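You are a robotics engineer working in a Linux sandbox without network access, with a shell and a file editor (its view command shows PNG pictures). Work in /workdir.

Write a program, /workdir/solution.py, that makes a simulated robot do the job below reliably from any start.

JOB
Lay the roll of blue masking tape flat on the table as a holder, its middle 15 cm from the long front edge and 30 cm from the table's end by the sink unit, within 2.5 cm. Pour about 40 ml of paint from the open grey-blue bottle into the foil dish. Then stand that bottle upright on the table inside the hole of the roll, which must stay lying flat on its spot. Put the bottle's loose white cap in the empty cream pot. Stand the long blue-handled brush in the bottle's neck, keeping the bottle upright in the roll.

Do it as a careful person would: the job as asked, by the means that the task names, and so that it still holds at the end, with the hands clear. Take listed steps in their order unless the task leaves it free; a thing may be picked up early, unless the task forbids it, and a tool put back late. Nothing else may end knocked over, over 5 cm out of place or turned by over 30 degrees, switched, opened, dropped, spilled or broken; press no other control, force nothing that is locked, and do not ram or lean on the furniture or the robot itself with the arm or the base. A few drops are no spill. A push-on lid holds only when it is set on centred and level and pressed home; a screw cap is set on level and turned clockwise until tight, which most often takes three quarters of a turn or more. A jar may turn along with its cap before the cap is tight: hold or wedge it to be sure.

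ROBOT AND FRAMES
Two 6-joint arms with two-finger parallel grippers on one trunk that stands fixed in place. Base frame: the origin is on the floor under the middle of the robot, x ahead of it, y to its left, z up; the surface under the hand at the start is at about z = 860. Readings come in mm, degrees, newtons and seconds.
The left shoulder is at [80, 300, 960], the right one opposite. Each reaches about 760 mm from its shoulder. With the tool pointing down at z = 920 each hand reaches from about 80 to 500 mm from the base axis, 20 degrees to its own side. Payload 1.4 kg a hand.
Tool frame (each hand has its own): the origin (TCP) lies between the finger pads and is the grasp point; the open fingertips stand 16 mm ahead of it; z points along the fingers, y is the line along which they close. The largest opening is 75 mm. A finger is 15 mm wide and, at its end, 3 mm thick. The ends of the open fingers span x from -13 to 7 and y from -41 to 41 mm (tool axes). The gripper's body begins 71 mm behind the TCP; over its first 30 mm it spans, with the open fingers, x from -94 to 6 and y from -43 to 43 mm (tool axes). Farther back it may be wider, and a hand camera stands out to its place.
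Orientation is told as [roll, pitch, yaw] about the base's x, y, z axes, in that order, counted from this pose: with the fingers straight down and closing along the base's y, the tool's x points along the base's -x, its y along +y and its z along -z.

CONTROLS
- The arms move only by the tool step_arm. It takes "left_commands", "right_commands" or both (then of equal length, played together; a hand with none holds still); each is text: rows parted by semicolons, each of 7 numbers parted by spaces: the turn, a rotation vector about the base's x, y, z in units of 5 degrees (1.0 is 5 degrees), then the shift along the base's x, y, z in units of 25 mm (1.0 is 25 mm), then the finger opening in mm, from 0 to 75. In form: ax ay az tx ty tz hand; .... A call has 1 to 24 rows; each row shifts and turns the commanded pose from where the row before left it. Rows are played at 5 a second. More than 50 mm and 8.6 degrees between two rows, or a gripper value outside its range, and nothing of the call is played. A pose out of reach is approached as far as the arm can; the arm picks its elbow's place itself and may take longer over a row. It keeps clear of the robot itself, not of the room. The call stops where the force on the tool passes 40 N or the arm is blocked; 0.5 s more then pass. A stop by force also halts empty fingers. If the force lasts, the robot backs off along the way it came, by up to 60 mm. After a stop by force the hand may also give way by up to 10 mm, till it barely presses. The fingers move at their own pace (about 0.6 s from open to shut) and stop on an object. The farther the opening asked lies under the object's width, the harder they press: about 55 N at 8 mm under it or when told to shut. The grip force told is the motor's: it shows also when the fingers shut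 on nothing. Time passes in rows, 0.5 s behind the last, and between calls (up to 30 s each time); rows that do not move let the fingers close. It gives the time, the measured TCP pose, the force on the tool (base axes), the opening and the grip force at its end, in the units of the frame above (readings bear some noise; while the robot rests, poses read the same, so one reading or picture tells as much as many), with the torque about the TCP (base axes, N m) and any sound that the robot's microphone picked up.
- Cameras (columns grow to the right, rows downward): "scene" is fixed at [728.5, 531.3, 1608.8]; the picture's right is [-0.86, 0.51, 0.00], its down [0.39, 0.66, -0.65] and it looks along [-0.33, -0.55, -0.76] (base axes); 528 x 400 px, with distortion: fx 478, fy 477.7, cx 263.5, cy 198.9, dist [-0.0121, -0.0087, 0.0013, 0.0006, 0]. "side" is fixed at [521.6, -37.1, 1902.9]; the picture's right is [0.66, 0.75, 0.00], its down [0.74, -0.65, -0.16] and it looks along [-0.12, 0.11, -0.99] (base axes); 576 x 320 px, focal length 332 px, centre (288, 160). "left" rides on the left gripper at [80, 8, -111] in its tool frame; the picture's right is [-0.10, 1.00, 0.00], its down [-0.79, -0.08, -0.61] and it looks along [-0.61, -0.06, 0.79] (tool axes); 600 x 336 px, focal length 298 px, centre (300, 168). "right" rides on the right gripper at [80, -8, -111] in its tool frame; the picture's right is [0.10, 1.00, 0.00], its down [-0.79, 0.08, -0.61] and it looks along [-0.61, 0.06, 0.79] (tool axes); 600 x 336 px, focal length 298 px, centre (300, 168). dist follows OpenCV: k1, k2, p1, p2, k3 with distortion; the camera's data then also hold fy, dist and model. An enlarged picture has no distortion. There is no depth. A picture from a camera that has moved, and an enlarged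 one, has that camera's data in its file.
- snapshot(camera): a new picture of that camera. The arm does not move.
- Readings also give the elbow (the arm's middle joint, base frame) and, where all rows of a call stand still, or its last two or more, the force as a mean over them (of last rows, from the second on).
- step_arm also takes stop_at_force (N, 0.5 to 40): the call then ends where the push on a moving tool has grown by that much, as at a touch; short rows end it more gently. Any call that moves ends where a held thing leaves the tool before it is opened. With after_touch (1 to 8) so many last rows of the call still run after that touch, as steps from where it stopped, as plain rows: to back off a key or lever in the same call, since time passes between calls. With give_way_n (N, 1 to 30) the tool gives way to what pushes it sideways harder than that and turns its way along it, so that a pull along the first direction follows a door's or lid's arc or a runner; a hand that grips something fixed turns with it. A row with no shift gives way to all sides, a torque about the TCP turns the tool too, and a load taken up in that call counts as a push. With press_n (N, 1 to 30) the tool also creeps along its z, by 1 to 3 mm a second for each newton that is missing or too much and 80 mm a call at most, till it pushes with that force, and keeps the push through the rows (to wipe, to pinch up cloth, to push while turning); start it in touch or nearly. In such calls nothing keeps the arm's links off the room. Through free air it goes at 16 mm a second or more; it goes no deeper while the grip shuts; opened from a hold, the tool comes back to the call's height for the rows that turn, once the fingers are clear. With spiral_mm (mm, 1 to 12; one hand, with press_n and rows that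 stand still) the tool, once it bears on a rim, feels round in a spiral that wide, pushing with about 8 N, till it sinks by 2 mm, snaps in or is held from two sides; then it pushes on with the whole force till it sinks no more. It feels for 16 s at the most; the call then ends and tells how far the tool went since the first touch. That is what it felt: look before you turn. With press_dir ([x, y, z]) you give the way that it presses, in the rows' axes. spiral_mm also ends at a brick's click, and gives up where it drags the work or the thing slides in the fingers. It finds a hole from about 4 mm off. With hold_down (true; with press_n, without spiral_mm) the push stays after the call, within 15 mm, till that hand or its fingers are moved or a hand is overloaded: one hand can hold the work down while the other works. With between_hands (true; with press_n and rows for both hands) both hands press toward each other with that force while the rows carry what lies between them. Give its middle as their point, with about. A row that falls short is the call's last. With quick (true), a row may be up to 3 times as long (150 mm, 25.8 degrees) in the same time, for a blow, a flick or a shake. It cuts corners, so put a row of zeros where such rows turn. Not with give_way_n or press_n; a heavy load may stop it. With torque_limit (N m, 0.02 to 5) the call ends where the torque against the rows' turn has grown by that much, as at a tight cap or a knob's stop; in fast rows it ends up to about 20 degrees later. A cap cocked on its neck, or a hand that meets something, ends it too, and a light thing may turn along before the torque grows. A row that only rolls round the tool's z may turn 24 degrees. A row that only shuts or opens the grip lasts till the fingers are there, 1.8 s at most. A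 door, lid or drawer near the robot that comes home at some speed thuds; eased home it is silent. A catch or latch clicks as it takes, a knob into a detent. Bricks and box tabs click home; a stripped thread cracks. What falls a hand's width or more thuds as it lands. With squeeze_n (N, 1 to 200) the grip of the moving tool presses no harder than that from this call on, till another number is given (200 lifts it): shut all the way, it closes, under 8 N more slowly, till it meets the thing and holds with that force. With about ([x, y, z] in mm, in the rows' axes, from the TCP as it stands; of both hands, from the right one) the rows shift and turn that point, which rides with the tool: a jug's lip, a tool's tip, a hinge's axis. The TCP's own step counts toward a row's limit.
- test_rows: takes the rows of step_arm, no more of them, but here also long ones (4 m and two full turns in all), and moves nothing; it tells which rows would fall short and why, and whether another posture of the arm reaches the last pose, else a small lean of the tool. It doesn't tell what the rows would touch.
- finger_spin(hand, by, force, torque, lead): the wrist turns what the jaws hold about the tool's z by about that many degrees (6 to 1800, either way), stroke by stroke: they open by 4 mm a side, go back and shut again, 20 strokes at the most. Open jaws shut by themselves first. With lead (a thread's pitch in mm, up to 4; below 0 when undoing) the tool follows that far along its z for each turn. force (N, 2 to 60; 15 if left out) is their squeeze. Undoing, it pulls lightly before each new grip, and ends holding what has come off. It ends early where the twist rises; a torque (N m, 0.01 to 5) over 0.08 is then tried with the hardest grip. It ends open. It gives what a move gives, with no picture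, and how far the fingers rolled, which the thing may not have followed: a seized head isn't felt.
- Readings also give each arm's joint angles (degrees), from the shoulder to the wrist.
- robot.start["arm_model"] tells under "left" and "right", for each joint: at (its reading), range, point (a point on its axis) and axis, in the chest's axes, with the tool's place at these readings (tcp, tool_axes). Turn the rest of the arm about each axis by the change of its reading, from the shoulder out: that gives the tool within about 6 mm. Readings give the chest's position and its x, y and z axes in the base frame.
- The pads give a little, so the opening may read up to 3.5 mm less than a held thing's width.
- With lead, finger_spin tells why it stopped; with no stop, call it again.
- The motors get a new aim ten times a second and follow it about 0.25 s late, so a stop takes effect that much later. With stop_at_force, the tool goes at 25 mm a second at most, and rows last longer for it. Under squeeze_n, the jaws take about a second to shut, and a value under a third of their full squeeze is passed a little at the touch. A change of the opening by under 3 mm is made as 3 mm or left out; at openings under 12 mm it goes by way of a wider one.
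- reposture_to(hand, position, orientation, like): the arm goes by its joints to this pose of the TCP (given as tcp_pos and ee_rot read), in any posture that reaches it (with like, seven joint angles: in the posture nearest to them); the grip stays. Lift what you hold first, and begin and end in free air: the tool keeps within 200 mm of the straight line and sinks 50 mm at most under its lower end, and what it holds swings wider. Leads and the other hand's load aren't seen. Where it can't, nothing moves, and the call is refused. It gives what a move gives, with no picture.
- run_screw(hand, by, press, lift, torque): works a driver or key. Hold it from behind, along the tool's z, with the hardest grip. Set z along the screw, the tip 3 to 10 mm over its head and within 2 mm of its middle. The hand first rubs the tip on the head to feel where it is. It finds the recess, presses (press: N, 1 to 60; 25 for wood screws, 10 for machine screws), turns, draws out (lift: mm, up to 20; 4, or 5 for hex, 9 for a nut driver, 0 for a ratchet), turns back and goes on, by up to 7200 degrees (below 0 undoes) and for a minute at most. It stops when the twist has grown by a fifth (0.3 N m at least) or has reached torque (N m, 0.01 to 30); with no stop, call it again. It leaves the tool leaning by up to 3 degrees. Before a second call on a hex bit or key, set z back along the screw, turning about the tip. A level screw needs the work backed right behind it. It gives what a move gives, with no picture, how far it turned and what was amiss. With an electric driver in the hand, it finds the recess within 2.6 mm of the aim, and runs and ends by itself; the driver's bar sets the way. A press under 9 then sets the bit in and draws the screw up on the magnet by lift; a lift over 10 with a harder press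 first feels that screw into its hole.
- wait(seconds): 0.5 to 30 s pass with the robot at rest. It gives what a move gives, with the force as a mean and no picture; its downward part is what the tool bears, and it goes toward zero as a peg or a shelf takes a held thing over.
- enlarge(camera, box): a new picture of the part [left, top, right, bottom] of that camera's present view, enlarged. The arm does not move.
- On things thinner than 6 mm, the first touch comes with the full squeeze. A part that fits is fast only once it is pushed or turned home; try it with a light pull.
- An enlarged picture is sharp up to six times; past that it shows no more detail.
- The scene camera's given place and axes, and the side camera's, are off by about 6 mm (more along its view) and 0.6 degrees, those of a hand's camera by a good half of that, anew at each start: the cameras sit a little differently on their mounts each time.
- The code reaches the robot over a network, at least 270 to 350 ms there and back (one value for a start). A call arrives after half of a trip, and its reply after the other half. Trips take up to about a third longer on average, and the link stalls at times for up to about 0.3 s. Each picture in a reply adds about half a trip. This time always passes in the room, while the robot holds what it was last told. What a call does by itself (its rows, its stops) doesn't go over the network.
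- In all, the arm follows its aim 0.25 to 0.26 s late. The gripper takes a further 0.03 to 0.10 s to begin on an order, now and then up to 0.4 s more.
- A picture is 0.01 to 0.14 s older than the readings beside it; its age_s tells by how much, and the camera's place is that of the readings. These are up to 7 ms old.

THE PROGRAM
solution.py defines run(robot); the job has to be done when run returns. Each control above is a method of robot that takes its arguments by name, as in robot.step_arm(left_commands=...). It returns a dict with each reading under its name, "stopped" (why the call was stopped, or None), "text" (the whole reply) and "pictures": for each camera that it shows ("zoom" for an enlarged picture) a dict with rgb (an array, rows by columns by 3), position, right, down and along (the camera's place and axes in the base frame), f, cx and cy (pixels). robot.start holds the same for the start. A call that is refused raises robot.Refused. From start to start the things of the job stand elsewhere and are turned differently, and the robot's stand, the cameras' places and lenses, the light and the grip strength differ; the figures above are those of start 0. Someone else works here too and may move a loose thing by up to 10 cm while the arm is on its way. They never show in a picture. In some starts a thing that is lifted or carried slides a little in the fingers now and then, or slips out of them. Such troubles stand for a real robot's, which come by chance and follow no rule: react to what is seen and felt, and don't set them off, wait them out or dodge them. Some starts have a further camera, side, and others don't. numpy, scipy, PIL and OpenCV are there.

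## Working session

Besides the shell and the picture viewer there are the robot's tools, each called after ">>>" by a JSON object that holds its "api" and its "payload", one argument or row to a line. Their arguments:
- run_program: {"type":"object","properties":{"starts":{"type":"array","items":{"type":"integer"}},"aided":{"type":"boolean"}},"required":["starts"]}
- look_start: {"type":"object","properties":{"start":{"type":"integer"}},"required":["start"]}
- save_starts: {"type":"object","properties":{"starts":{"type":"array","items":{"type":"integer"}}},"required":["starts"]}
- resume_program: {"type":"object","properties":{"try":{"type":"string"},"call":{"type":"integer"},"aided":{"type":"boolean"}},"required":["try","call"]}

Start 0 reads:
t: 0.0
left_tcp_pos: [306.6, 300.5, 885.6]
left_ee_rot: [-0.2, -0.3, 0.0]
left_ft_force: [-0.8, 0.5, 0.4]
left_ft_torque: [0.01, 0.04, 0.0]
left_finger_gap: 75.0
left_grip_force: 0.0
left_joint angles: [-0.2, 7.9, 0.0, 118.1, 53.7, 89.8, -0.2]
left_elbow: [115.9, 299.9, 1222.2]
right_tcp_pos: [397.0, -299.4, 884.9]
right_ee_rot: [0.3, -0.1, 0.2]
right_ft_force: [0.6, 0.4, 0.2]
right_ft_torque: [0.04, -0.02, 0.01]
right_finger_gap: 75.0
right_grip_force: 0.0
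right_joint angles: [0.0, 26.7, 0.0, 93.3, 60.0, 89.7, -0.2]
right_elbow: [198.9, -300.1, 1196.1]
chest position: [-0.1, -0.0, 960.0]
chest axes: [[1.0, 0.0, 0.0], [0.0, 1.0, 0.0], [0.0, 0.0, 1.0]]
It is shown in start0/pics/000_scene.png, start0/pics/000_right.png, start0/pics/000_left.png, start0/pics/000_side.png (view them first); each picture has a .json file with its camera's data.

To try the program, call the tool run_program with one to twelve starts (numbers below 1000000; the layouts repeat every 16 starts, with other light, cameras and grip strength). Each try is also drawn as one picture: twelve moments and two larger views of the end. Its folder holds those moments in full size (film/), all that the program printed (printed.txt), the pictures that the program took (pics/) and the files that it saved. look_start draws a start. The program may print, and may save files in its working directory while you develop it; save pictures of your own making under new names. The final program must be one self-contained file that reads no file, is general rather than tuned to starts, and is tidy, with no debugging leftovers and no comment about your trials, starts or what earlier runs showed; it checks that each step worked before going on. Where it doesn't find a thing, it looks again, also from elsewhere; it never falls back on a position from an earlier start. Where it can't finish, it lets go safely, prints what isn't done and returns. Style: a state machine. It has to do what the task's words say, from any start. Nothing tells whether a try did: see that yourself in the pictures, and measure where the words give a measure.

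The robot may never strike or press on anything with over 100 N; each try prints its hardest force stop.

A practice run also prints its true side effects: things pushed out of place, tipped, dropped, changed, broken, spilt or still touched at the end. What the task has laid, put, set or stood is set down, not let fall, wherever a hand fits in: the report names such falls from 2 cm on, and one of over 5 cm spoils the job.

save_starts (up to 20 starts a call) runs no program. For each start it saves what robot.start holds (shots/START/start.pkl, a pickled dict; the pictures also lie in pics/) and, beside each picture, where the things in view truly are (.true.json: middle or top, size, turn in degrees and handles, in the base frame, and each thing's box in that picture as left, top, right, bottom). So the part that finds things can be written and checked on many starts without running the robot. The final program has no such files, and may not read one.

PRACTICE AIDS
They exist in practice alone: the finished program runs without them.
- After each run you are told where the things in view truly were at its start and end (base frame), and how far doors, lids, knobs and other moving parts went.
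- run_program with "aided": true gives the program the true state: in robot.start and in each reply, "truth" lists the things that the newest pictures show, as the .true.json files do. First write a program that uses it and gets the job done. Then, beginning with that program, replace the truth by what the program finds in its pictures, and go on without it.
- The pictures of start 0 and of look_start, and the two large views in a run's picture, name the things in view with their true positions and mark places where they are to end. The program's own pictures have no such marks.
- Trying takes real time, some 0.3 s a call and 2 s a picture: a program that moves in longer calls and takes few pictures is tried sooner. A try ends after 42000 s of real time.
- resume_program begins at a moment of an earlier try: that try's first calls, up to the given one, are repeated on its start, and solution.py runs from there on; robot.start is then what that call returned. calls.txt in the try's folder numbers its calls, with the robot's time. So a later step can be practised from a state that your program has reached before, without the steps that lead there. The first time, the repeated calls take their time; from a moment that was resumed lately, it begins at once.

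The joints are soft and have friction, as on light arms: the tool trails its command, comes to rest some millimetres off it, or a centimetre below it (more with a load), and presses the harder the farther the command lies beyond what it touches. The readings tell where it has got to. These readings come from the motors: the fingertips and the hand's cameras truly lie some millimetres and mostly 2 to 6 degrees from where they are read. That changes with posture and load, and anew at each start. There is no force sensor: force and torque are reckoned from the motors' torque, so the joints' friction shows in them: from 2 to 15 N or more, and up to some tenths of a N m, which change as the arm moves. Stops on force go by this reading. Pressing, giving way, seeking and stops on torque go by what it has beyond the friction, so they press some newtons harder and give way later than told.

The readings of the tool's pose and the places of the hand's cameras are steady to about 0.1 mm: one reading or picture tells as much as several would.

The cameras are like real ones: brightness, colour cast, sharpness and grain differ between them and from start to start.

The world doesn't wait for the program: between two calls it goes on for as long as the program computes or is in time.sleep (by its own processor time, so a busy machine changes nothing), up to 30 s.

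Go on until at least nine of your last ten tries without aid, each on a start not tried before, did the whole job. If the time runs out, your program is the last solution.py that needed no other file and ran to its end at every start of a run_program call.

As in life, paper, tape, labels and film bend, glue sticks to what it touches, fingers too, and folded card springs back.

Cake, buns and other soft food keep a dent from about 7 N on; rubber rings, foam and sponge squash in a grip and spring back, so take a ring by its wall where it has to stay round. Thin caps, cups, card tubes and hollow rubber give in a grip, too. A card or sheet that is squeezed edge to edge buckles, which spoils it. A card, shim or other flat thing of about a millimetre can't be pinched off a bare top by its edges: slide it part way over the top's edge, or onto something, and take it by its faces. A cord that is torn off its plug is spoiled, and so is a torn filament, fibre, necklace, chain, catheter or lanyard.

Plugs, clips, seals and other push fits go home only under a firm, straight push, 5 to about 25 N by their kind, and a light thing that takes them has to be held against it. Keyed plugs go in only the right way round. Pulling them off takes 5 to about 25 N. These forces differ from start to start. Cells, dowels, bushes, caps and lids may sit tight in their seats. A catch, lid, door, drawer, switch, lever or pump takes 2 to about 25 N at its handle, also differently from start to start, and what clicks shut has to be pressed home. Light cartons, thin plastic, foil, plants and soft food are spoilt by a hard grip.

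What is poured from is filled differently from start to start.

```bash
cd /workdir; ls -laR . | head -50; cat start0/pics/*.json; nproc; free -g; python3 -V
```

```text
.:
total 16
drwxr-xr-x  4 agent agent 4096 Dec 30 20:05 .
drwxr-xr-x 22 root  root  4096 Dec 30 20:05 ..
drwxr-xr-x  2 agent agent 4096 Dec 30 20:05 pics
drwxr-xr-x  3 agent agent 4096 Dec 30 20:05 start0

./pics:
total 8
drwxr-xr-x 2 agent agent 4096 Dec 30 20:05 .
drwxr-xr-x 4 agent agent 4096 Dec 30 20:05 ..

./start0:
total 12
drwxr-xr-x 3 agent agent 4096 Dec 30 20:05 .
drwxr-xr-x 4 agent agent 4096 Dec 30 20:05 ..
drwxr-xr-x 2 agent agent 4096 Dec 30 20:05 pics

./start0/pics:
total 1192
drwxr-xr-x 2 agent agent   4096 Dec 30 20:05 .
drwxr-xr-x 3 agent agent   4096 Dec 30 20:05 ..
-rw-r--r-- 1 agent agent    197 Jan  1  1970 000_left.json
-rw-r--r-- 1 agent agent 262619 Jan  1  1970 000_left.png
-rw-r--r-- 1 agent agent    196 Jan  1  1970 000_right.json
-rw-r--r-- 1 agent agent 304021 Jan  1  1970 000_right.png
-rw-r--r-- 1 agent agent    274 Jan  1  1970 000_scene.json
-rw-r--r-- 1 agent agent 314146 Jan  1  1970 000_scene.png
-rw-r--r-- 1 agent agent    194 Jan  1  1970 000_side.json
-rw-r--r-- 1 agent agent 303630 Jan  1  1970 000_side.png
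{"position": [226.1, 309.0, 996.1], "right": [0.0955, 0.9954, -0.0044], "down": [0.7852, -0.0726, 0.6149], "along": [0.6118, -0.0622, -0.7886], "f": 298.0, "cx": 300.0, "cy": 168.0, "age_s": 0.021}{"position": [316.5, -308.0, 995.6], "right": [-0.1022, 0.9947, 0.0046], "down": [0.7872, 0.0781, 0.6117], "along": [0.6081, 0.0662, -0.7911], "f": 298.0, "cx": 300.0, "cy": 168.0, "age_s": 0.043}{"position": [728.5, 531.3, 1608.8], "right": [-0.8588, 0.5124, 0.0], "down": [0.3914, 0.656, -0.6453], "along": [-0.3307, -0.5542, -0.7639], "f": 478.0, "cx": 263.5, "cy": 198.9, "fy": 477.7, "dist": [-0.0121, -0.0087, 0.0013, 0.0006, 0], "model": "radial", "age_s": 0.033}{"position": [521.6, -37.1, 1902.9], "right": [0.6581, 0.7529, 0.0], "down": [0.7431, -0.6496, -0.1609], "along": [-0.1211, 0.1059, -0.987], "f": 332.5, "cx": 288.0, "cy": 160.0, "age_s": 0.026}2
               total        used        free      shared  buff/cache   available
Mem:               3           0           3           0           0           3
Swap:              0           0           0
Python 3.13.15
```

View /workdir/start0/pics/000_scene.png

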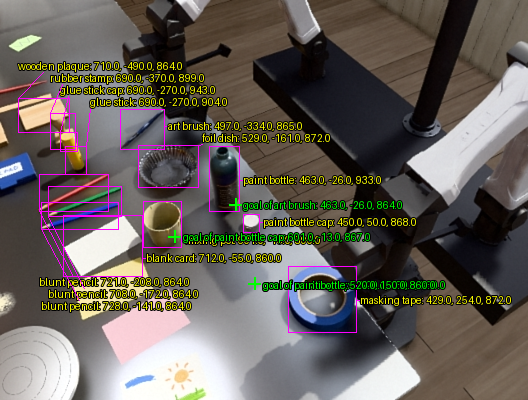

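View /workdir/start0/pics/000_side.png

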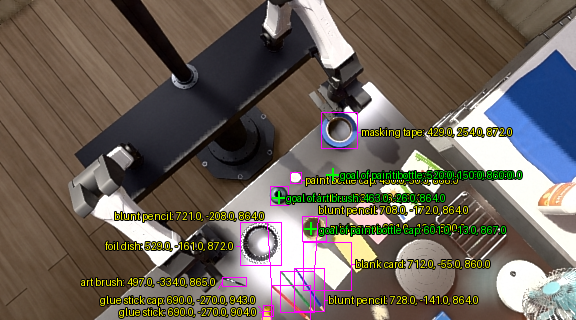

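View /workdir/start0/pics/000_left.png

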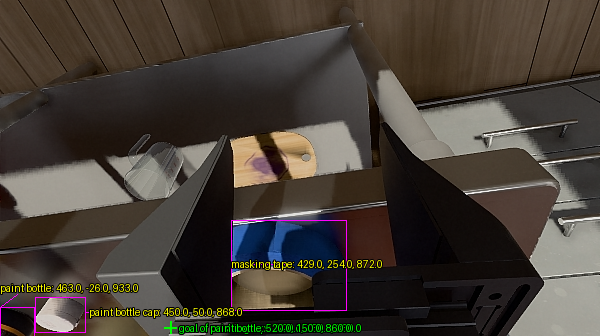

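View /workdir/start0/pics/000_right.png

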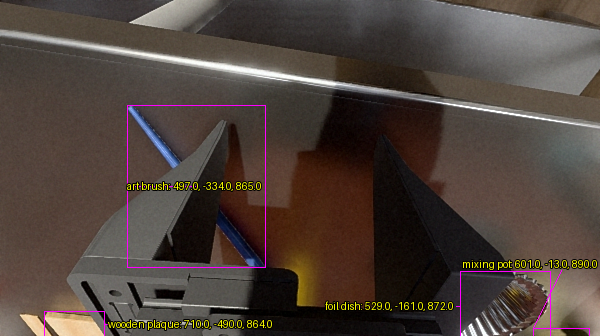

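>>> {"api": "save_starts", "payload": {
  "starts": [0,1,2,3,4,5,6,7,8,9,10,11,12,13,14,15]
}}

```text
shots/0: start.pkl, pics/000_scene.true.json, pics/000_right.true.json, pics/000_left.true.json, pics/000_side.true.json
shots/1: start.pkl, pics/000_scene.true.json, pics/000_right.true.json, pics/000_left.true.json, pics/000_side.true.json
shots/2: start.pkl, pics/000_scene.true.json, pics/000_right.true.json, pics/000_left.true.json, pics/000_side.true.json
shots/3: start.pkl, pics/000_scene.true.json, pics/000_right.true.json, pics/000_left.true.json, pics/000_side.true.json
shots/4: start.pkl, pics/000_scene.true.json, pics/000_right.true.json, pics/000_left.true.json, pics/000_side.true.json
shots/5: start.pkl, pics/000_scene.true.json, pics/000_right.true.json, pics/000_left.true.json, pics/000_side.true.json
shots/6: start.pkl, pics/000_scene.true.json, pics/000_right.true.json, pics/000_left.true.json, pics/000_side.true.json
shots/7: start.pkl, pics/000_scene.true.json, pics/000_right.true.json, pics/000_left.true.json, pics/000_side.true.json
shots/8: start.pkl, pics/000_scene.true.json, pics/000_right.true.json, pics/000_left.true.json, pics/000_side.true.json
shots/9: start.pkl, pics/000_scene.true.json, pics/000_right.true.json, pics/000_left.true.json, pics/000_side.true.json
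shots/10: start.pkl, pics/000_scene.true.json, pics/000_right.true.json, pics/000_left.true.json, pics/000_side.true.json
shots/11: start.pkl, pics/000_scene.true.json, pics/000_right.true.json, pics/000_left.true.json, pics/000_side.true.json
shots/12: start.pkl, pics/000_scene.true.json, pics/000_right.true.json, pics/000_left.true.json, pics/000_side.true.json
shots/13: start.pkl, pics/000_scene.true.json, pics/000_right.true.json, pics/000_left.true.json, pics/000_side.true.json
shots/14: start.pkl, pics/000_scene.true.json, pics/000_right.true.json, pics/000_left.true.json, pics/000_side.true.json
shots/15: start.pkl, pics/000_scene.true.json, pics/000_right.true.json, pics/000_left.true.json, pics/000_side.true.json
```

```bash
cd /workdir; ls -R shots | head -40; python3 -c "import cv2, scipy, numpy; print(cv2.__version__, scipy.__version__, numpy.__version__)"; pip list 2>/dev/null
```

```text
shots:
0
1
10
11
12
13
14
15
2
3
4
5
6
7
8
9

shots/0:
pics
start.pkl

shots/0/pics:
000_left.json
000_left.png
000_left.true.json
000_right.json
000_right.png
000_right.true.json
000_scene.json
000_scene.png
000_scene.true.json
000_side.json
000_side.png
000_side.true.json

shots/1:
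pics
start.pkl

4.12.0 1.16.1 2.3.5
```

```bash
cd /workdir; cat shots/0/pics/000_scene.true.json; echo; cat shots/0/pics/000_side.true.json; echo; python3 -c "
import pickle
d=pickle.load(open('shots/0/start.pkl','rb'))
for k,v in d.items():
    if k=='pictures':
        for c,p in v.items(): print(c,{a:(b.shape if a=='rgb' else b) for a,b in p.items()})
    else: print(k,':',v)
"
```

```text
{"time_s": 0.0, "things": [{"name": "masking tape", "centre": [429.0, 254.0, 872.0], "size": [112.0, 112.0, 25.0], "yaw": -107.0, "tilt": 0, "foot_top_z": [860.0, 885.0], "box": [288, 266, 356, 332]}, {"name": "steel table", "top": [830.0, -250.0, 860.0], "size": [880.0, 1240.0], "yaw": -180.0}, {"name": "paint bottle", "centre": [463.0, -26.0, 933.0], "size": [52.0, 52.0, 146.0], "yaw": -78.0, "tilt": 0, "foot_top_z": [860.0, 1006.0], "box": [209, 146, 239, 211]}, {"name": "foil dish", "centre": [529.0, -161.0, 872.0], "size": [124.0, 120.0, 24.0], "yaw": -64.0, "tilt": 0, "foot_top_z": [860.0, 884.0], "box": [138, 145, 198, 187]}, {"name": "paint bottle cap", "centre": [450.0, 50.0, 868.0], "size": [31.0, 31.0, 17.0], "yaw": -180.0, "tilt": 0, "foot_top_z": [860.0, 877.0], "box": [243, 214, 259, 232]}, {"name": "mixing pot", "centre": [601.0, -13.0, 890.0], "size": [68.0, 66.0, 60.0], "yaw": 173.0, "tilt": 0, "foot_top_z": [860.0, 920.0], "box": [143, 201, 181, 247]}, {"name": "art brush", "centre": [497.0, -334.0, 865.0], "size": [225.0, 9.0, 10.0], "yaw": 30.0, "tilt": 0, "foot_top_z": [860.0, 870.0], "box": [120, 109, 164, 149]}, {"name": "paint blue", "top": [463.0, -26.0, 864.0], "size": [34.0, 34.0], "yaw": -78.0}, {"name": "glue stick", "centre": [690.0, -270.0, 904.0], "size": [24.0, 24.0, 89.0], "yaw": -90.0, "tilt": 0, "foot_top_z": [860.0, 949.0], "box": [65, 146, 86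, 174]}, {"name": "glue stick cap", "centre": [690.0, -270.0, 943.0], "size": [26.0, 26.0, 29.0], "yaw": -90.0, "tilt": 0, "foot_top_z": [928.0, 957.0], "box": [60, 132, 77, 151]}, {"name": "rubber stamp", "centre": [690.0, -370.0, 899.0], "size": [40.0, 40.0, 78.0], "yaw": -102.0, "tilt": 0, "foot_top_z": [860.0, 938.0], "box": [50, 113, 75, 149]}, {"name": "blunt pencil", "centre": [721.0, -208.0, 864.0], "size": [7.0, 7.0, 150.0], "yaw": -82.0, "tilt": 90, "foot_top_z": [859.0, 869.0], "box": [39, 174, 108, 211]}, {"name": "blunt pencil", "centre": [708.0, -172.0, 864.0], "size": [7.0, 7.0, 150.0], "yaw": -91.0, "tilt": 90, "foot_top_z": [859.0, 869.0], "box": [48, 186, 121, 216]}, {"name": "blunt pencil", "centre": [728.0, -141.0, 864.0], "size": [7.0, 7.0, 150.0], "yaw": -97.0, "tilt": 90, "foot_top_z": [859.0, 869.0], "box": [41, 202, 118, 229]}, {"name": "wooden plaque", "centre": [710.0, -490.0, 864.0], "size": [100.0, 80.0, 8.0], "yaw": -180.0, "tilt": 0, "foot_top_z": [860.0, 868.0], "box": [18, 98, 69, 132]}, {"name": "blank card", "centre": [712.0, -55.0, 860.0], "size": [125.0, 78.0, 1.0], "yaw": -173.0, "tilt": 0, "foot_top_z": [860.0, 861.0], "box": [63, 215, 142, 276]}]}
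{"time_s": 0.0, "things": [{"name": "masking tape", "centre": [429.0, 254.0, 872.0], "size": [112.0, 112.0, 25.0], "yaw": -107.0, "tilt": 0, "foot_top_z": [860.0, 885.0], "box": [321, 112, 357, 148]}, {"name": "steel table", "top": [830.0, -250.0, 860.0], "size": [880.0, 1240.0], "yaw": -180.0}, {"name": "paint bottle", "centre": [463.0, -26.0, 933.0], "size": [52.0, 52.0, 146.0], "yaw": -78.0, "tilt": 0, "foot_top_z": [860.0, 1006.0], "box": [270, 186, 288, 205]}, {"name": "foil dish", "centre": [529.0, -161.0, 872.0], "size": [124.0, 120.0, 24.0], "yaw": -64.0, "tilt": 0, "foot_top_z": [860.0, 884.0], "box": [240, 222, 281, 265]}, {"name": "paint bottle cap", "centre": [450.0, 50.0, 868.0], "size": [31.0, 31.0, 17.0], "yaw": -180.0, "tilt": 0, "foot_top_z": [860.0, 877.0], "box": [290, 172, 301, 183]}, {"name": "mixing pot", "centre": [601.0, -13.0, 890.0], "size": [68.0, 66.0, 60.0], "yaw": 173.0, "tilt": 0, "foot_top_z": [860.0, 920.0], "box": [302, 216, 326, 241]}, {"name": "art brush", "centre": [497.0, -334.0, 865.0], "size": [225.0, 9.0, 10.0], "yaw": 30.0, "tilt": 0, "foot_top_z": [860.0, 870.0], "box": [222, 277, 246, 286]}, {"name": "paint blue", "top": [463.0, -26.0, 864.0], "size": [34.0, 34.0], "yaw": -78.0}, {"name": "glue stick", "centre": [690.0, -270.0, 904.0], "size": [24.0, 24.0, 89.0], "yaw": -90.0, "tilt": 0, "foot_top_z": [860.0, 949.0], "box": [263, 305, 273, 316]}, {"name": "glue stick cap", "centre": [690.0, -270.0, 943.0], "size": [26.0, 26.0, 29.0], "yaw": -90.0, "tilt": 0, "foot_top_z": [928.0, 957.0], "box": [262, 311, 271, 320]}, {"name": "rubber stamp", "centre": [690.0, -370.0, 899.0], "size": [40.0, 40.0, 78.0], "yaw": -102.0, "tilt": 0, "foot_top_z": [860.0, 938.0]}, {"name": "blunt pencil", "centre": [721.0, -208.0, 864.0], "size": [7.0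, 7.0, 150.0], "yaw": -82.0, "tilt": 90, "foot_top_z": [859.0, 869.0], "box": [271, 285, 310, 320]}, {"name": "blunt pencil", "centre": [708.0, -172.0, 864.0], "size": [7.0, 7.0, 150.0], "yaw": -91.0, "tilt": 90, "foot_top_z": [859.0, 869.0], "box": [280, 271, 314, 312]}, {"name": "blunt pencil", "centre": [728.0, -141.0, 864.0], "size": [7.0, 7.0, 150.0], "yaw": -97.0, "tilt": 90, "foot_top_z": [859.0, 869.0], "box": [294, 268, 324, 311]}, {"name": "wooden plaque", "centre": [710.0, -490.0, 864.0], "size": [100.0, 80.0, 8.0], "yaw": -180.0, "tilt": 0, "foot_top_z": [860.0, 868.0]}, {"name": "blank card", "centre": [712.0, -55.0, 860.0], "size": [125.0, 78.0, 1.0], "yaw": -173.0, "tilt": 0, "foot_top_z": [860.0, 861.0], "box": [303, 242, 351, 290]}]}
stopped : None
text : t: 0.0
left_tcp_pos: [306.6, 300.5, 885.6]
left_ee_rot: [-0.2, -0.3, 0.0]
left_ft_force: [-0.8, 0.5, 0.4]
left_ft_torque: [0.01, 0.04, 0.0]
left_finger_gap: 75.0
left_grip_force: 0.0
left_joint angles: [-0.2, 7.9, 0.0, 118.1, 53.7, 89.8, -0.2]
left_elbow: [115.9, 299.9, 1222.2]
right_tcp_pos: [397.0, -299.4, 884.9]
right_ee_rot: [0.3, -0.1, 0.2]
right_ft_force: [0.6, 0.4, 0.2]
right_ft_torque: [0.04, -0.02, 0.01]
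right_finger_gap: 75.0
right_grip_force: 0.0
right_joint angles: [0.0, 26.7, 0.0, 93.3, 60.0, 89.7, -0.2]
right_elbow: [198.9, -300.1, 1196.1]
chest position: [-0.1, -0.0, 960.0]
chest axes: [[1.0, 0.0, 0.0], [0.0, 1.0, 0.0], [0.0, 0.0, 1.0]]
t : 0.0
left_tcp_pos : [306.6, 300.5, 885.6]
left_ee_rot : [-0.2, -0.3, 0.0]
left_ft_force : [-0.8, 0.5, 0.4]
left_ft_torque : [0.01, 0.04, 0.0]
left_finger_gap : 75.0
left_grip_force : 0.0
left_joint angles : [-0.2, 7.9, 0.0, 118.1, 53.7, 89.8, -0.2]
left_elbow : [115.9, 299.9, 1222.2]
right_tcp_pos : [397.0, -299.4, 884.9]
right_ee_rot : [0.3, -0.1, 0.2]
right_ft_force : [0.6, 0.4, 0.2]
right_ft_torque : [0.04, -0.02, 0.01]
right_finger_gap : 75.0
right_grip_force : 0.0
right_joint angles : [0.0, 26.7, 0.0, 93.3, 60.0, 89.7, -0.2]
right_elbow : [198.9, -300.1, 1196.1]
chest position : [-0.1, -0.0, 960.0]
chest axes : [[1.0, 0.0, 0.0], [0.0, 1.0, 0.0], [0.0, 0.0, 1.0]]
scene {'position': array([ 728.5,  531.3, 1608.8]), 'right': array([-0.8588,  0.5124,  0.    ]), 'down': array([ 0.3914,  0.656 , -0.6453]), 'along': array([-0.3307, -0.5542, -0.7639]), 'f': 478.0, 'cx': 263.5, 'cy': 198.9, 'fy': 477.7, 'dist': array([-0.0121, -0.0087,  0.0013,  0.0006,  0.    ]), 'model': 'radial', 'age_s': 0.033, 'rgb': (400, 528, 3)}
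right {'position': array([ 316.5, -308. ,  995.6]), 'right': array([-0.1022,  0.9947,  0.0046]), 'down': array([0.7872, 0.0781, 0.6117]), 'along': array([ 0.6081,  0.0662, -0.7911]), 'f': 298.0, 'cx': 300.0, 'cy': 168.0, 'age_s': 0.043, 'rgb': (336, 600, 3)}
left {'position': array([226.1, 309. , 996.1]), 'right': array([ 0.0955,  0.9954, -0.0044]), 'down': array([ 0.7852, -0.0726,  0.6149]), 'along': array([ 0.6118, -0.0622, -0.7886]), 'f': 298.0, 'cx': 300.0, 'cy': 168.0, 'age_s': 0.021, 'rgb': (336, 600, 3)}
side {'position': array([ 521.6,  -37.1, 1902.9]), 'right': array([0.6581, 0.7529, 0.    ]), 'down': array([ 0.7431, -0.6496, -0.1609]), 'along': array([-0.1211,  0.1059, -0.987 ]), 'f': 332.5, 'cx': 288.0, 'cy': 160.0, 'age_s': 0.026, 'rgb': (320, 576, 3)}
arm_model : {'left': {'at': [-0.22, 7.87, 0.0, 118.12, 53.75, 89.8, -0.21], 'range': [[-148.0, 173.0], [-88.0, 118.0], [0.0, 0.0], [2.0, 175.0], [-88.0, 88.0], [2.0, 178.0], [-118.0, 118.0]], 'point': [[60.0, 300.0, -40.9], [80.0, 300.1, 0.0], [80.0, 300.1, 0.0], [116.1, 300.2, 261.5], [349.6, 301.1, 166.1], [389.5, 301.2, 92.3], [350.2, 301.0, 56.8]], 'axis': [[0.0, 0.0, -1.0], [-0.0038, 1.0, 0.0], [0.0, 0.0, 0.0], [-0.0038, 1.0, 0.0], [-0.0038, 1.0, 0.0], [1.0, 0.0038, 0.0047], [-0.0047, 0.0034, 1.0]], 'slides': [False, False, False, False, False, False, False], 'tcp': [306.8, 300.5, -74.4], 'tool_axes': [[-1.0, 0.0, -0.0047], [0.0, 1.0, -0.0034], [0.0047, -0.0034, -1.0]]}, 'right': {'at': [-0.04, 26.68, 0.0, 93.29, 59.98, 89.67, -0.21], 'range': [[-148.0, 173.0], [-88.0, 118.0], [0.0, 0.0], [2.0, 175.0], [-88.0, 88.0], [2.0, 178.0], [-118.0, 118.0]], 'point': [[60.0, -300.0, -40.9], [80.0, -300.0, 0.0], [80.0, -300.0, 0.0], [198.6, -300.1, 235.9], [440.8, -300.2, 165.5], [480.3, -300.3, 91.5], [440.9, -300.1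, 56.2]], 'axis': [[0.0, 0.0, 1.0], [0.0007, 1.0, 0.0], [0.0, 0.0, 0.0], [0.0007, 1.0, 0.0], [0.0007, 1.0, 0.0], [-1.0, 0.0007, -0.0009], [0.0009, 0.0057, -1.0]], 'slides': [False, False, False, False, False, False, False], 'tcp': [397.0, -299.4, -74.9], 'tool_axes': [[-1.0, -0.003, -0.0009], [-0.003, 1.0, 0.0057], [0.0009, 0.0057, -1.0]]}}
```

```bash
cd /workdir; mkdir -p dev; cat > dev/mont.py <<'E'
import sys,cv2,numpy as np
def mont(ims,cols,out,scale=1.0,labels=None):
    ims=[cv2.imread(i) if isinstance(i,str) else i for i in ims]
    h=max(i.shape[0] for i in ims); w=max(i.shape[1] for i in ims)
    rows=(len(ims)+cols-1)//cols
    M=np.zeros((rows*h,cols*w,3),np.uint8)
    for k,i in enumerate(ims):
        i=i.copy()
        if labels: cv2.putText(i,str(labels[k]),(4,16),0,0.55,(0,255,255),2)
        M[k//cols*h:k//cols*h+i.shape[0],k%cols*w:k%cols*w+i.shape[1]]=i
    if scale!=1: M=cv2.resize(M,None,fx=scale,fy=scale,interpolation=cv2.INTER_AREA if scale<1 else cv2.INTER_CUBIC)
    cv2.imwrite(out,M)
if __name__=='__main__':
    out,cols,scale=sys.argv[1],int(sys.argv[2]),float(sys.argv[3])
    f=sys.argv[4:]
    mont(f,cols,out,scale,[x.split('/')[-1][:-4] if 'shots' not in x else x.split('/')[1] for x in f])
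E
python3 dev/mont.py dev/m1.png 3 1 shots/{0,1,2,3,4,5,6,7,8}/pics/000_scene.png; python3 dev/mont.py dev/m2.png 3 1 shots/{9,10,11,12,13,14,15}/pics/000_scene.png
```

```text
(no output)
```

View /workdir/dev/m1.png

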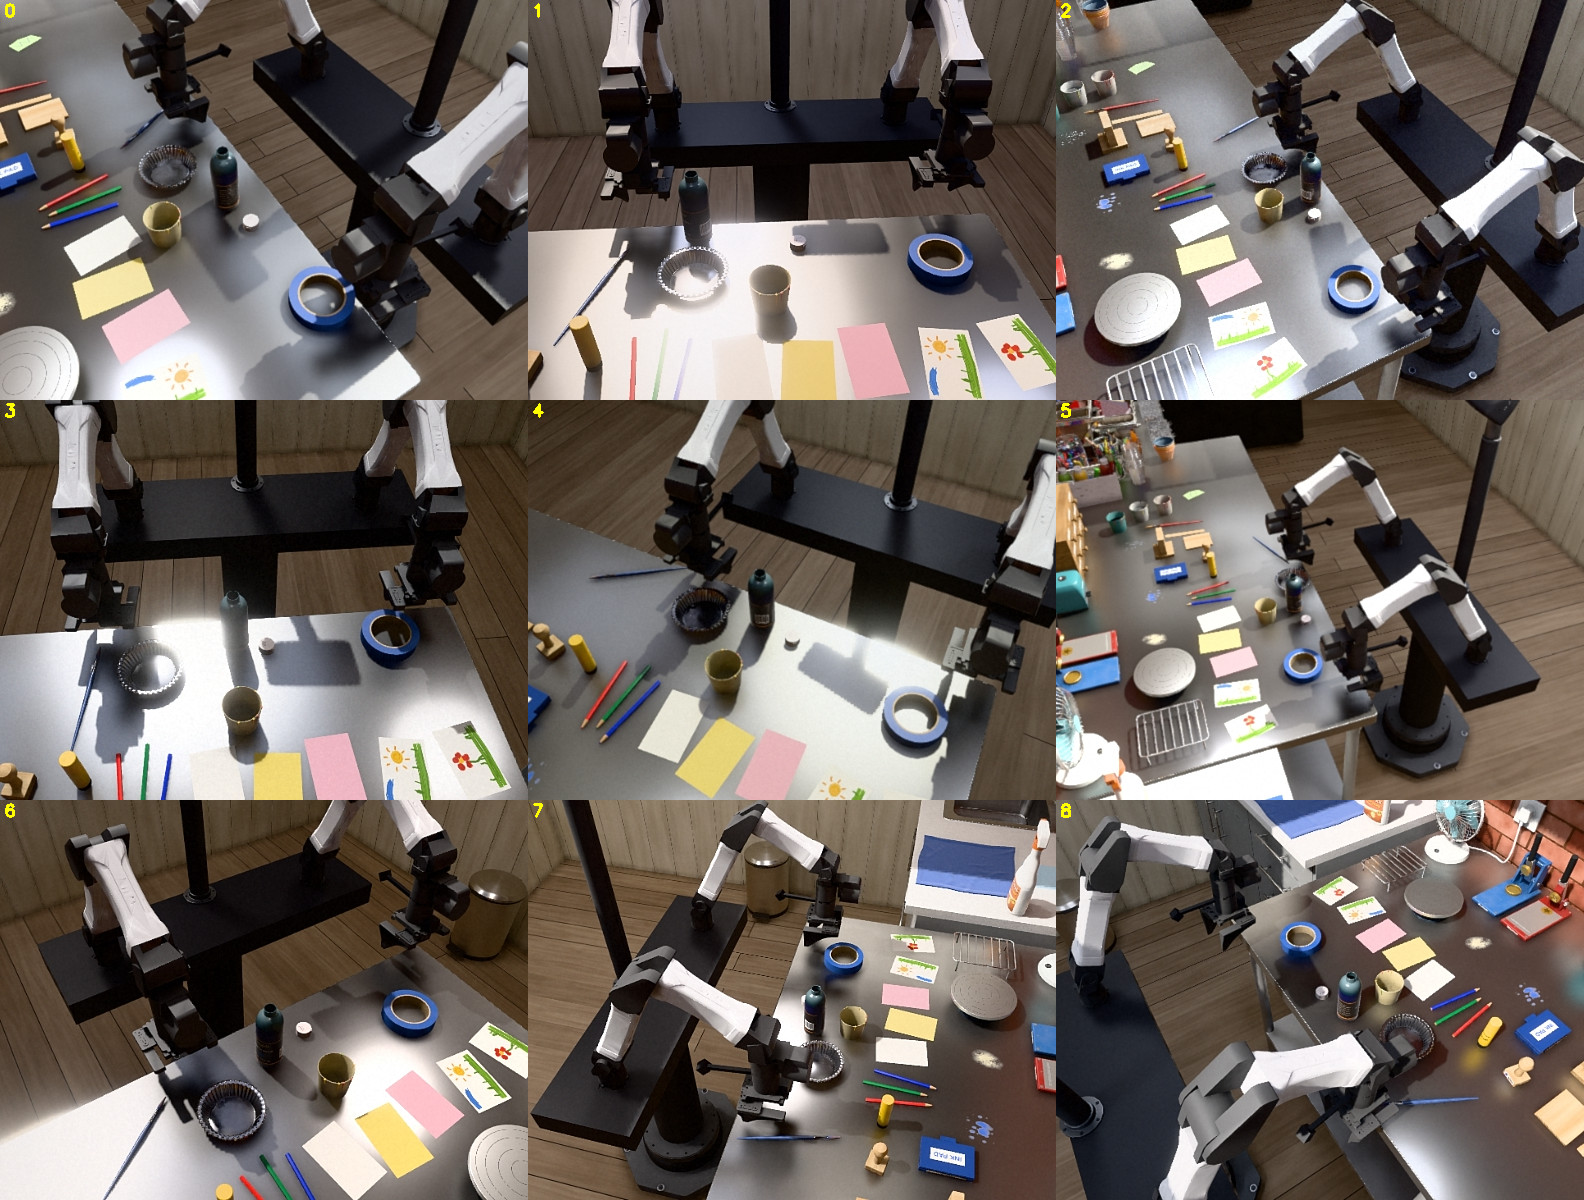

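View /workdir/dev/m2.png

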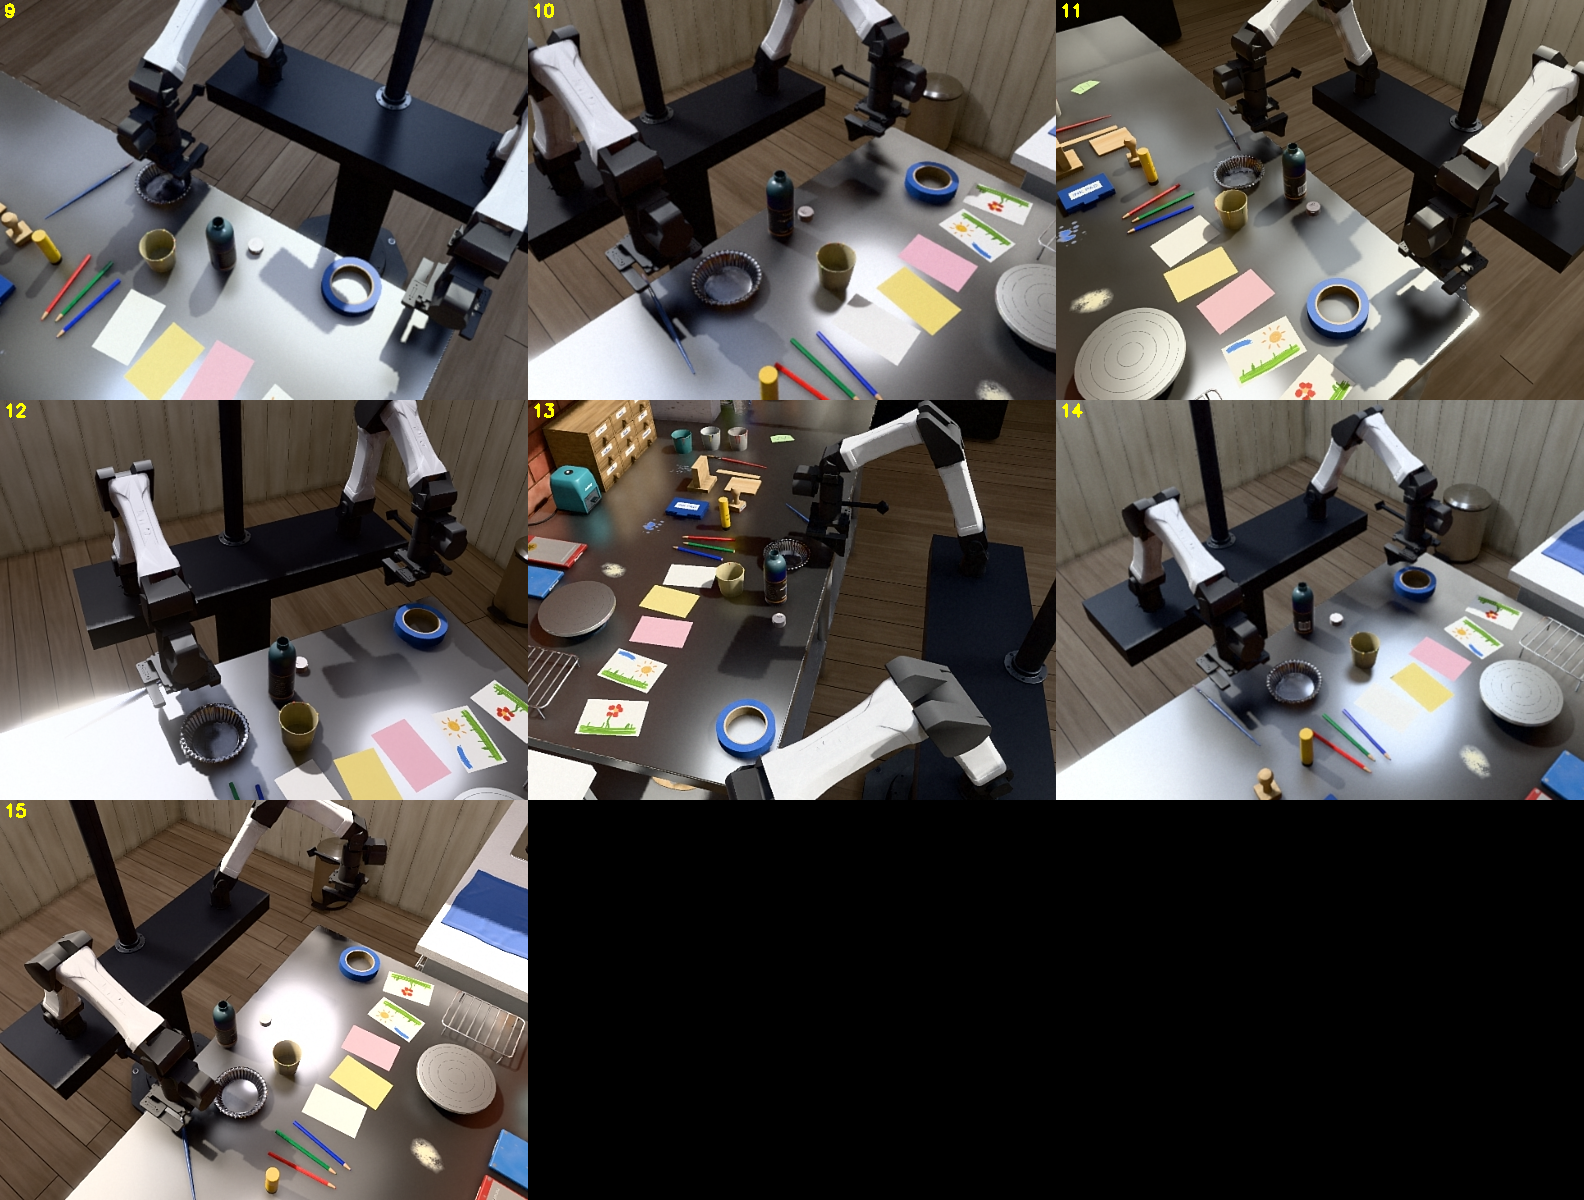

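```bash
cd /workdir; cat > dev/tr.py <<'E'
import json,pickle,sys,glob,os
import numpy as np
def truth(s):
    T={}
    for f in glob.glob(f'/workdir/shots/{s}/pics/*.true.json'):
        for t in json.load(open(f))['things']:
            T.setdefault(t['name'],t)
    return T
if __name__=='__main__':
  for s in sys.argv[1:]:
    T=truth(s); d=pickle.load(open(f'/workdir/shots/{s}/start.pkl','rb'))
    o=f'{s:>3} '
    for n in ['steel table','masking tape','paint bottle','foil dish','paint bottle cap','mixing pot','art brush']:
        t=T.get(n)
        if t is None: o+=' --'; continue
        c=t.get('centre',t.get('top'))
        o+=f" {n.split()[-1]}({c[0]:.0f},{c[1]:.0f},{c[2]:.0f}"+(f",y{t['yaw']:.0f})" if n in('steel table','art brush') else ')')
    print(o)
    print('     ',[T[n]['size'] for n in ['masking tape','paint bottle','foil dish','paint bottle cap','mixing pot','art brush','paint blue'] if n in T], T.get('paint blue',{}).get('top'))
    print('     ',list(d['pictures']),d['left_tcp_pos'],d['right_tcp_pos'],d['pictures']['scene']['position'],d['pictures']['scene']['f'],d['pictures']['scene']['rgb'].shape,d['pictures']['left']['f'],d['pictures']['left']['rgb'].shape)
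E
python3 dev/tr.py $(seq 0 15)
```

```text
  0  table(830,-250,860,y-180) tape(429,254,872) bottle(463,-26,933) dish(529,-161,872) cap(450,50,868) pot(601,-13,890) brush(497,-334,865,y30)
      [[112.0, 112.0, 25.0], [52.0, 52.0, 146.0], [124.0, 120.0, 24.0], [31.0, 31.0, 17.0], [68.0, 66.0, 60.0], [225.0, 9.0, 10.0], [34.0, 34.0]] [463.0, -26.0, 864.0]
      ['scene', 'right', 'left', 'side'] [306.6, 300.5, 885.6] [397.0, -299.4, 884.9] [ 728.5  531.3 1608.8] 478.0 (400, 528, 3) 298.0 (336, 600, 3)
  1  table(930,-300,860,y-180) tape(613,251,872) bottle(510,-187,933) dish(624,-187,872) cap(550,0,868) pot(690,-57,890) brush(645,-351,865,y160)
      [[112.0, 112.0, 25.0], [52.0, 52.0, 146.0], [124.0, 120.0, 24.0], [31.0, 31.0, 17.0], [68.0, 66.0, 60.0], [225.0, 9.0, 10.0], [34.0, 34.0]] [510.0, -187.0, 864.0]
      ['scene', 'right', 'left', 'side'] [397.3, 301.2, 884.6] [396.4, -300.1, 884.1] [1259.2  -72.  1506.6] 509.3 (400, 528, 3) 298.0 (336, 600, 3)
  2  table(880,-350,860,y-180) tape(521,187,872) bottle(479,-113,933) dish(550,-253,872) cap(500,-50,868) pot(595,-106,890) brush(526,-474,865,y19)
      [[112.0, 112.0, 25.0], [52.0, 52.0, 146.0], [124.0, 120.0, 24.0], [31.0, 31.0, 17.0], [68.0, 66.0, 60.0], [225.0, 9.0, 10.0], [34.0, 34.0]] [479.0, -113.0, 864.0]
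      ['scene', 'right', 'left', 'side'] [396.9, 302.7, 885.2] [398.3, -299.5, 884.3] [ 890.3  756.9 1831. ] 528.6 (400, 528, 3) 298.0 (336, 600, 3)
  3  table(880,-300,860,y-180) tape(496,246,872) bottle(483,-60,933) dish(537,-220,872) cap(500,0,868) pot(651,-57,890) brush(583,-337,865,y173)
      [[112.0, 112.0, 25.0], [52.0, 52.0, 146.0], [124.0, 120.0, 24.0], [31.0, 31.0, 17.0], [68.0, 66.0, 60.0], [225.0, 9.0, 10.0], [34.0, 34.0]] [483.0, -60.0, 864.0]
      ['scene', 'right', 'left', 'side'] [396.9, 301.1, 885.3] [396.7, -303.0, 884.5] [1073.9  -69.7 1670.9] 501.0 (400, 528, 3) 298.0 (336, 600, 3)
  4  table(880,-350,860,y-180) tape(560,224,872) bottle(482,-129,933) dish(526,-253,872) cap(500,-50,868) pot(645,-119,890) brush(486,-450,865,y-53)
      [[112.0, 112.0, 25.0], [52.0, 52.0, 146.0], [124.0, 120.0, 24.0], [31.0, 31.0, 17.0], [68.0, 66.0, 60.0], [225.0, 9.0, 10.0], [34.0, 34.0]] [482.0, -129.0, 864.0]
      ['scene', 'right', 'left', 'side'] [397.6, 299.2, 886.1] [397.8, -300.6, 885.0] [1046.1  221.1 1671.3] 494.6 (400, 528, 3) 298.0 (336, 600, 3)
  5  table(880,-300,860,y-180) tape(566,180,872) bottle(519,-68,933) dish(487,-190,872) cap(500,0,868) pot(615,-56,890) brush(512,-399,865,y112)
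      [[112.0, 112.0, 25.0], [52.0, 52.0, 146.0], [124.0, 120.0, 24.0], [31.0, 31.0, 17.0], [68.0, 66.0, 60.0], [225.0, 9.0, 10.0], [34.0, 34.0]] [519.0, -68.0, 864.0]
      ['scene', 'right', 'left', 'side'] [399.1, 299.7, 885.2] [398.3, -299.8, 884.1] [ 843.5 1135.4 2058.7] 528.6 (400, 528, 3) 298.0 (336, 600, 3)
  6  table(880,-350,860,y-180) tape(584,164,872) bottle(516,-145,933) dish(588,-272,872) cap(500,-50,868) pot(637,-80,890) brush(557,-448,865,y126)
      [[112.0, 112.0, 25.0], [52.0, 52.0, 146.0], [124.0, 120.0, 24.0], [31.0, 31.0, 17.0], [68.0, 66.0, 60.0], [225.0, 9.0, 10.0], [34.0, 34.0]] [516.0, -145.0, 864.0]
      ['scene', 'right', 'left', 'side'] [397.2, 299.8, 885.4] [397.1, -300.1, 884.5] [1025.5 -488.9 1674. ] 513.9 (400, 528, 3) 298.0 (336, 600, 3)
  7  table(830,-250,860,y-180) tape(516,238,872) bottle(486,-36,933) dish(520,-150,872) cap(450,50,868) pot(581,-23,890) brush(499,-355,865,y14)
      [[112.0, 112.0, 25.0], [52.0, 52.0, 146.0], [124.0, 120.0, 24.0], [31.0, 31.0, 17.0], [68.0, 66.0, 60.0], [225.0, 9.0, 10.0], [34.0, 34.0]] [486.0, -36.0, 864.0]
      ['scene', 'right', 'left', 'side'] [397.9, 302.2, 886.8] [396.9, -302.6, 885.2] [ 635.6 -908.8 1879.7] 528.6 (400, 528, 3) 298.0 (336, 600, 3)
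  8  table(930,-300,860,y-180) tape(599,186,872) bottle(573,-81,933) dish(643,-218,872) cap(550,0,868) pot(687,-90,890) brush(586,-359,865,y152)
      [[112.0, 112.0, 25.0], [52.0, 52.0, 146.0], [124.0, 120.0, 24.0], [31.0, 31.0, 17.0], [68.0, 66.0, 60.0], [225.0, 9.0, 10.0], [34.0, 34.0]] [573.0, -81.0, 864.0]
      ['scene', 'right', 'left', 'side'] [398.8, 303.1, 884.9] [397.8, -303.3, 884.5] [ 206.4 -525.9 1706.7] 414.2 (400, 528, 3) 298.0 (336, 600, 3)
  9  table(880,-350,860,y-180) tape(476,151,872) bottle(558,-88,933) dish(480,-303,872) cap(500,-50,868) pot(623,-192,890) brush(576,-434,865,y165)
      [[112.0, 112.0, 25.0], [52.0, 52.0, 146.0], [124.0, 120.0, 24.0], [31.0, 31.0, 17.0], [68.0, 66.0, 60.0], [225.0, 9.0, 10.0], [34.0, 34.0]] [558.0, -88.0, 864.0]
      ['scene', 'right', 'left', 'side'] [397.3, 302.3, 886.2] [397.9, -303.2, 884.4] [ 902.4  237.5 1744.4] 503.3 (400, 528, 3) 298.0 (336, 600, 3)
 10  table(880,-300,860,y-180) tape(624,265,872) bottle(494,-63,933) dish(523,-222,872) cap(500,0,868) pot(648,-78,890) brush(510,-343,865,y168)
      [[112.0, 112.0, 25.0], [52.0, 52.0, 146.0], [124.0, 120.0, 24.0], [31.0, 31.0, 17.0], [68.0, 66.0, 60.0], [225.0, 9.0, 10.0], [34.0, 34.0]] [494.0, -63.0, 864.0]
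      ['scene', 'right', 'left', 'side'] [397.5, 299.9, 886.2] [398.5, -302.7, 884.9] [ 999.7 -526.6 1561.6] 488.2 (400, 528, 3) 298.0 (336, 600, 3)
 11  table(880,-300,860,y-180) tape(622,227,872) bottle(501,-66,933) dish(570,-200,872) cap(500,0,868) pot(651,-89,890) brush(489,-396,865,y77)
      [[112.0, 112.0, 25.0], [52.0, 52.0, 146.0], [124.0, 120.0, 24.0], [31.0, 31.0, 17.0], [68.0, 66.0, 60.0], [225.0, 9.0, 10.0], [34.0, 34.0]] [501.0, -66.0, 864.0]
      ['scene', 'right', 'left', 'side'] [396.6, 300.2, 885.2] [397.0, -301.6, 884.5] [ 910.3  533.6 1565.7] 434.6 (400, 528, 3) 298.0 (336, 600, 3)
 12  table(830,-350,860,y-180) tape(454,247,872) bottle(493,-113,933) dish(540,-265,872) cap(450,-50,868) pot(596,-129,890) brush(401,-408,865,y106)
      [[112.0, 112.0, 25.0], [52.0, 52.0, 146.0], [124.0, 120.0, 24.0], [31.0, 31.0, 17.0], [68.0, 66.0, 60.0], [225.0, 9.0, 10.0], [34.0, 34.0]] [493.0, -113.0, 864.0]
      ['scene', 'right', 'left', 'side'] [305.9, 298.1, 886.2] [398.2, -300.0, 885.7] [1045.8 -394.4 1648.3] 500.1 (400, 528, 3) 298.0 (336, 600, 3)
 13  table(880,-300,860,y-180) tape(489,287,872) bottle(527,-74,933) dish(537,-222,872) cap(500,0,868) pot(643,-82,890) brush(520,-403,865,y139)
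      [[112.0, 112.0, 25.0], [52.0, 52.0, 146.0], [124.0, 120.0, 24.0], [31.0, 31.0, 17.0], [68.0, 66.0, 60.0], [225.0, 9.0, 10.0], [34.0, 34.0]] [527.0, -74.0, 864.0]
      ['scene', 'right', 'left', 'side'] [346.3, 514.1, 887.4] [397.6, -300.3, 884.6] [ 287.9  735.3 1703.3] 488.9 (400, 528, 3) 298.0 (336, 600, 3)
 14  table(830,-300,860,y-180) tape(499,252,872) bottle(413,-76,933) dish(533,-214,872) cap(450,0,868) pot(585,-43,890) brush(485,-371,865,y-177)
      [[112.0, 112.0, 25.0], [52.0, 52.0, 146.0], [124.0, 120.0, 24.0], [31.0, 31.0, 17.0], [68.0, 66.0, 60.0], [225.0, 9.0, 10.0], [34.0, 34.0]] [413.0, -76.0, 864.0]
      ['scene', 'right', 'left', 'side'] [397.8, 301.6, 886.1] [397.7, -300.7, 885.4] [1118.2 -687.8 1794.3] 528.6 (400, 528, 3) 298.0 (336, 600, 3)
 15  table(830,-300,860,y-180) tape(556,311,872) bottle(403,-99,933) dish(520,-200,872) cap(450,0,868) pot(562,-74,890) brush(506,-365,865,y140)
      [[112.0, 112.0, 25.0], [52.0, 52.0, 146.0], [124.0, 120.0, 24.0], [31.0, 31.0, 17.0], [68.0, 66.0, 60.0], [225.0, 9.0, 10.0], [34.0, 34.0]] [403.0, -99.0, 864.0]
      ['scene', 'right', 'left', 'side'] [346.2, 514.8, 889.2] [398.3, -300.5, 885.5] [ 794.5 -502.  1738.1] 417.5 (400, 528, 3) 298.0 (336, 600, 3)
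```

```bash
cd /workdir; cat > solution.py <<'E'
import numpy as np, os, pickle, time, sys
def proj(p, X):
    d=np.array(X,float)-p['position']
    z=d@p['along']
    return np.array([p['cx']+p['f']*(d@p['right'])/z, p['cy']+p['f']*(d@p['down'])/z]), z
def run(robot):
    print(os.getcwd(), os.listdir('.'), sys.version, os.path.exists('/workdir/dev'))
    print([a for a in dir(robot) if not a.startswith('_')])
    s=robot.start
    print(type(s['truth']), str(s['truth'])[:300])
    r=robot.step_arm(left_commands=';'.join(['0 0 0 0 0 1.5 75']*4), right_commands=';'.join(['0 0 0 0 0 1.5 75']*4))
    print(r['text']); print(r.keys(), r['pictures'].keys())
    T={t['name']:t for t in s['truth']}
    for cam in ['scene','side']:
        p=s['pictures'][cam]
        for n in ['masking tape','paint bottle','foil dish','paint bottle cap','mixing pot','art brush']:
            uv,z=proj(p,T[n]['centre']); h=max(T[n]['size'])*0.7*p['f']/z; h=max(h,30)
            if cam=='side' and n in('masking tape','paint bottle cap','art brush'): continue
            try:
                r=robot.enlarge(camera=cam,box=[int(uv[0]-h),int(uv[1]-h),int(uv[0]+h),int(uv[1]+h)])
                print(n,r['text'][:300],{k:(v.shape if k=='rgb' else v) for k,v in r['pictures']['zoom'].items()}, r.keys())
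            except robot.Refused as e: print('refused',e)
    r=robot.test_rows(left_commands='0 0 0 10 0 0 75'); print(r)
    r=robot.wait(seconds=1); print(r['text'])
    r=robot.snapshot(camera='left'); print(r['text'], r.keys())
E
```

```text
(no output)
```

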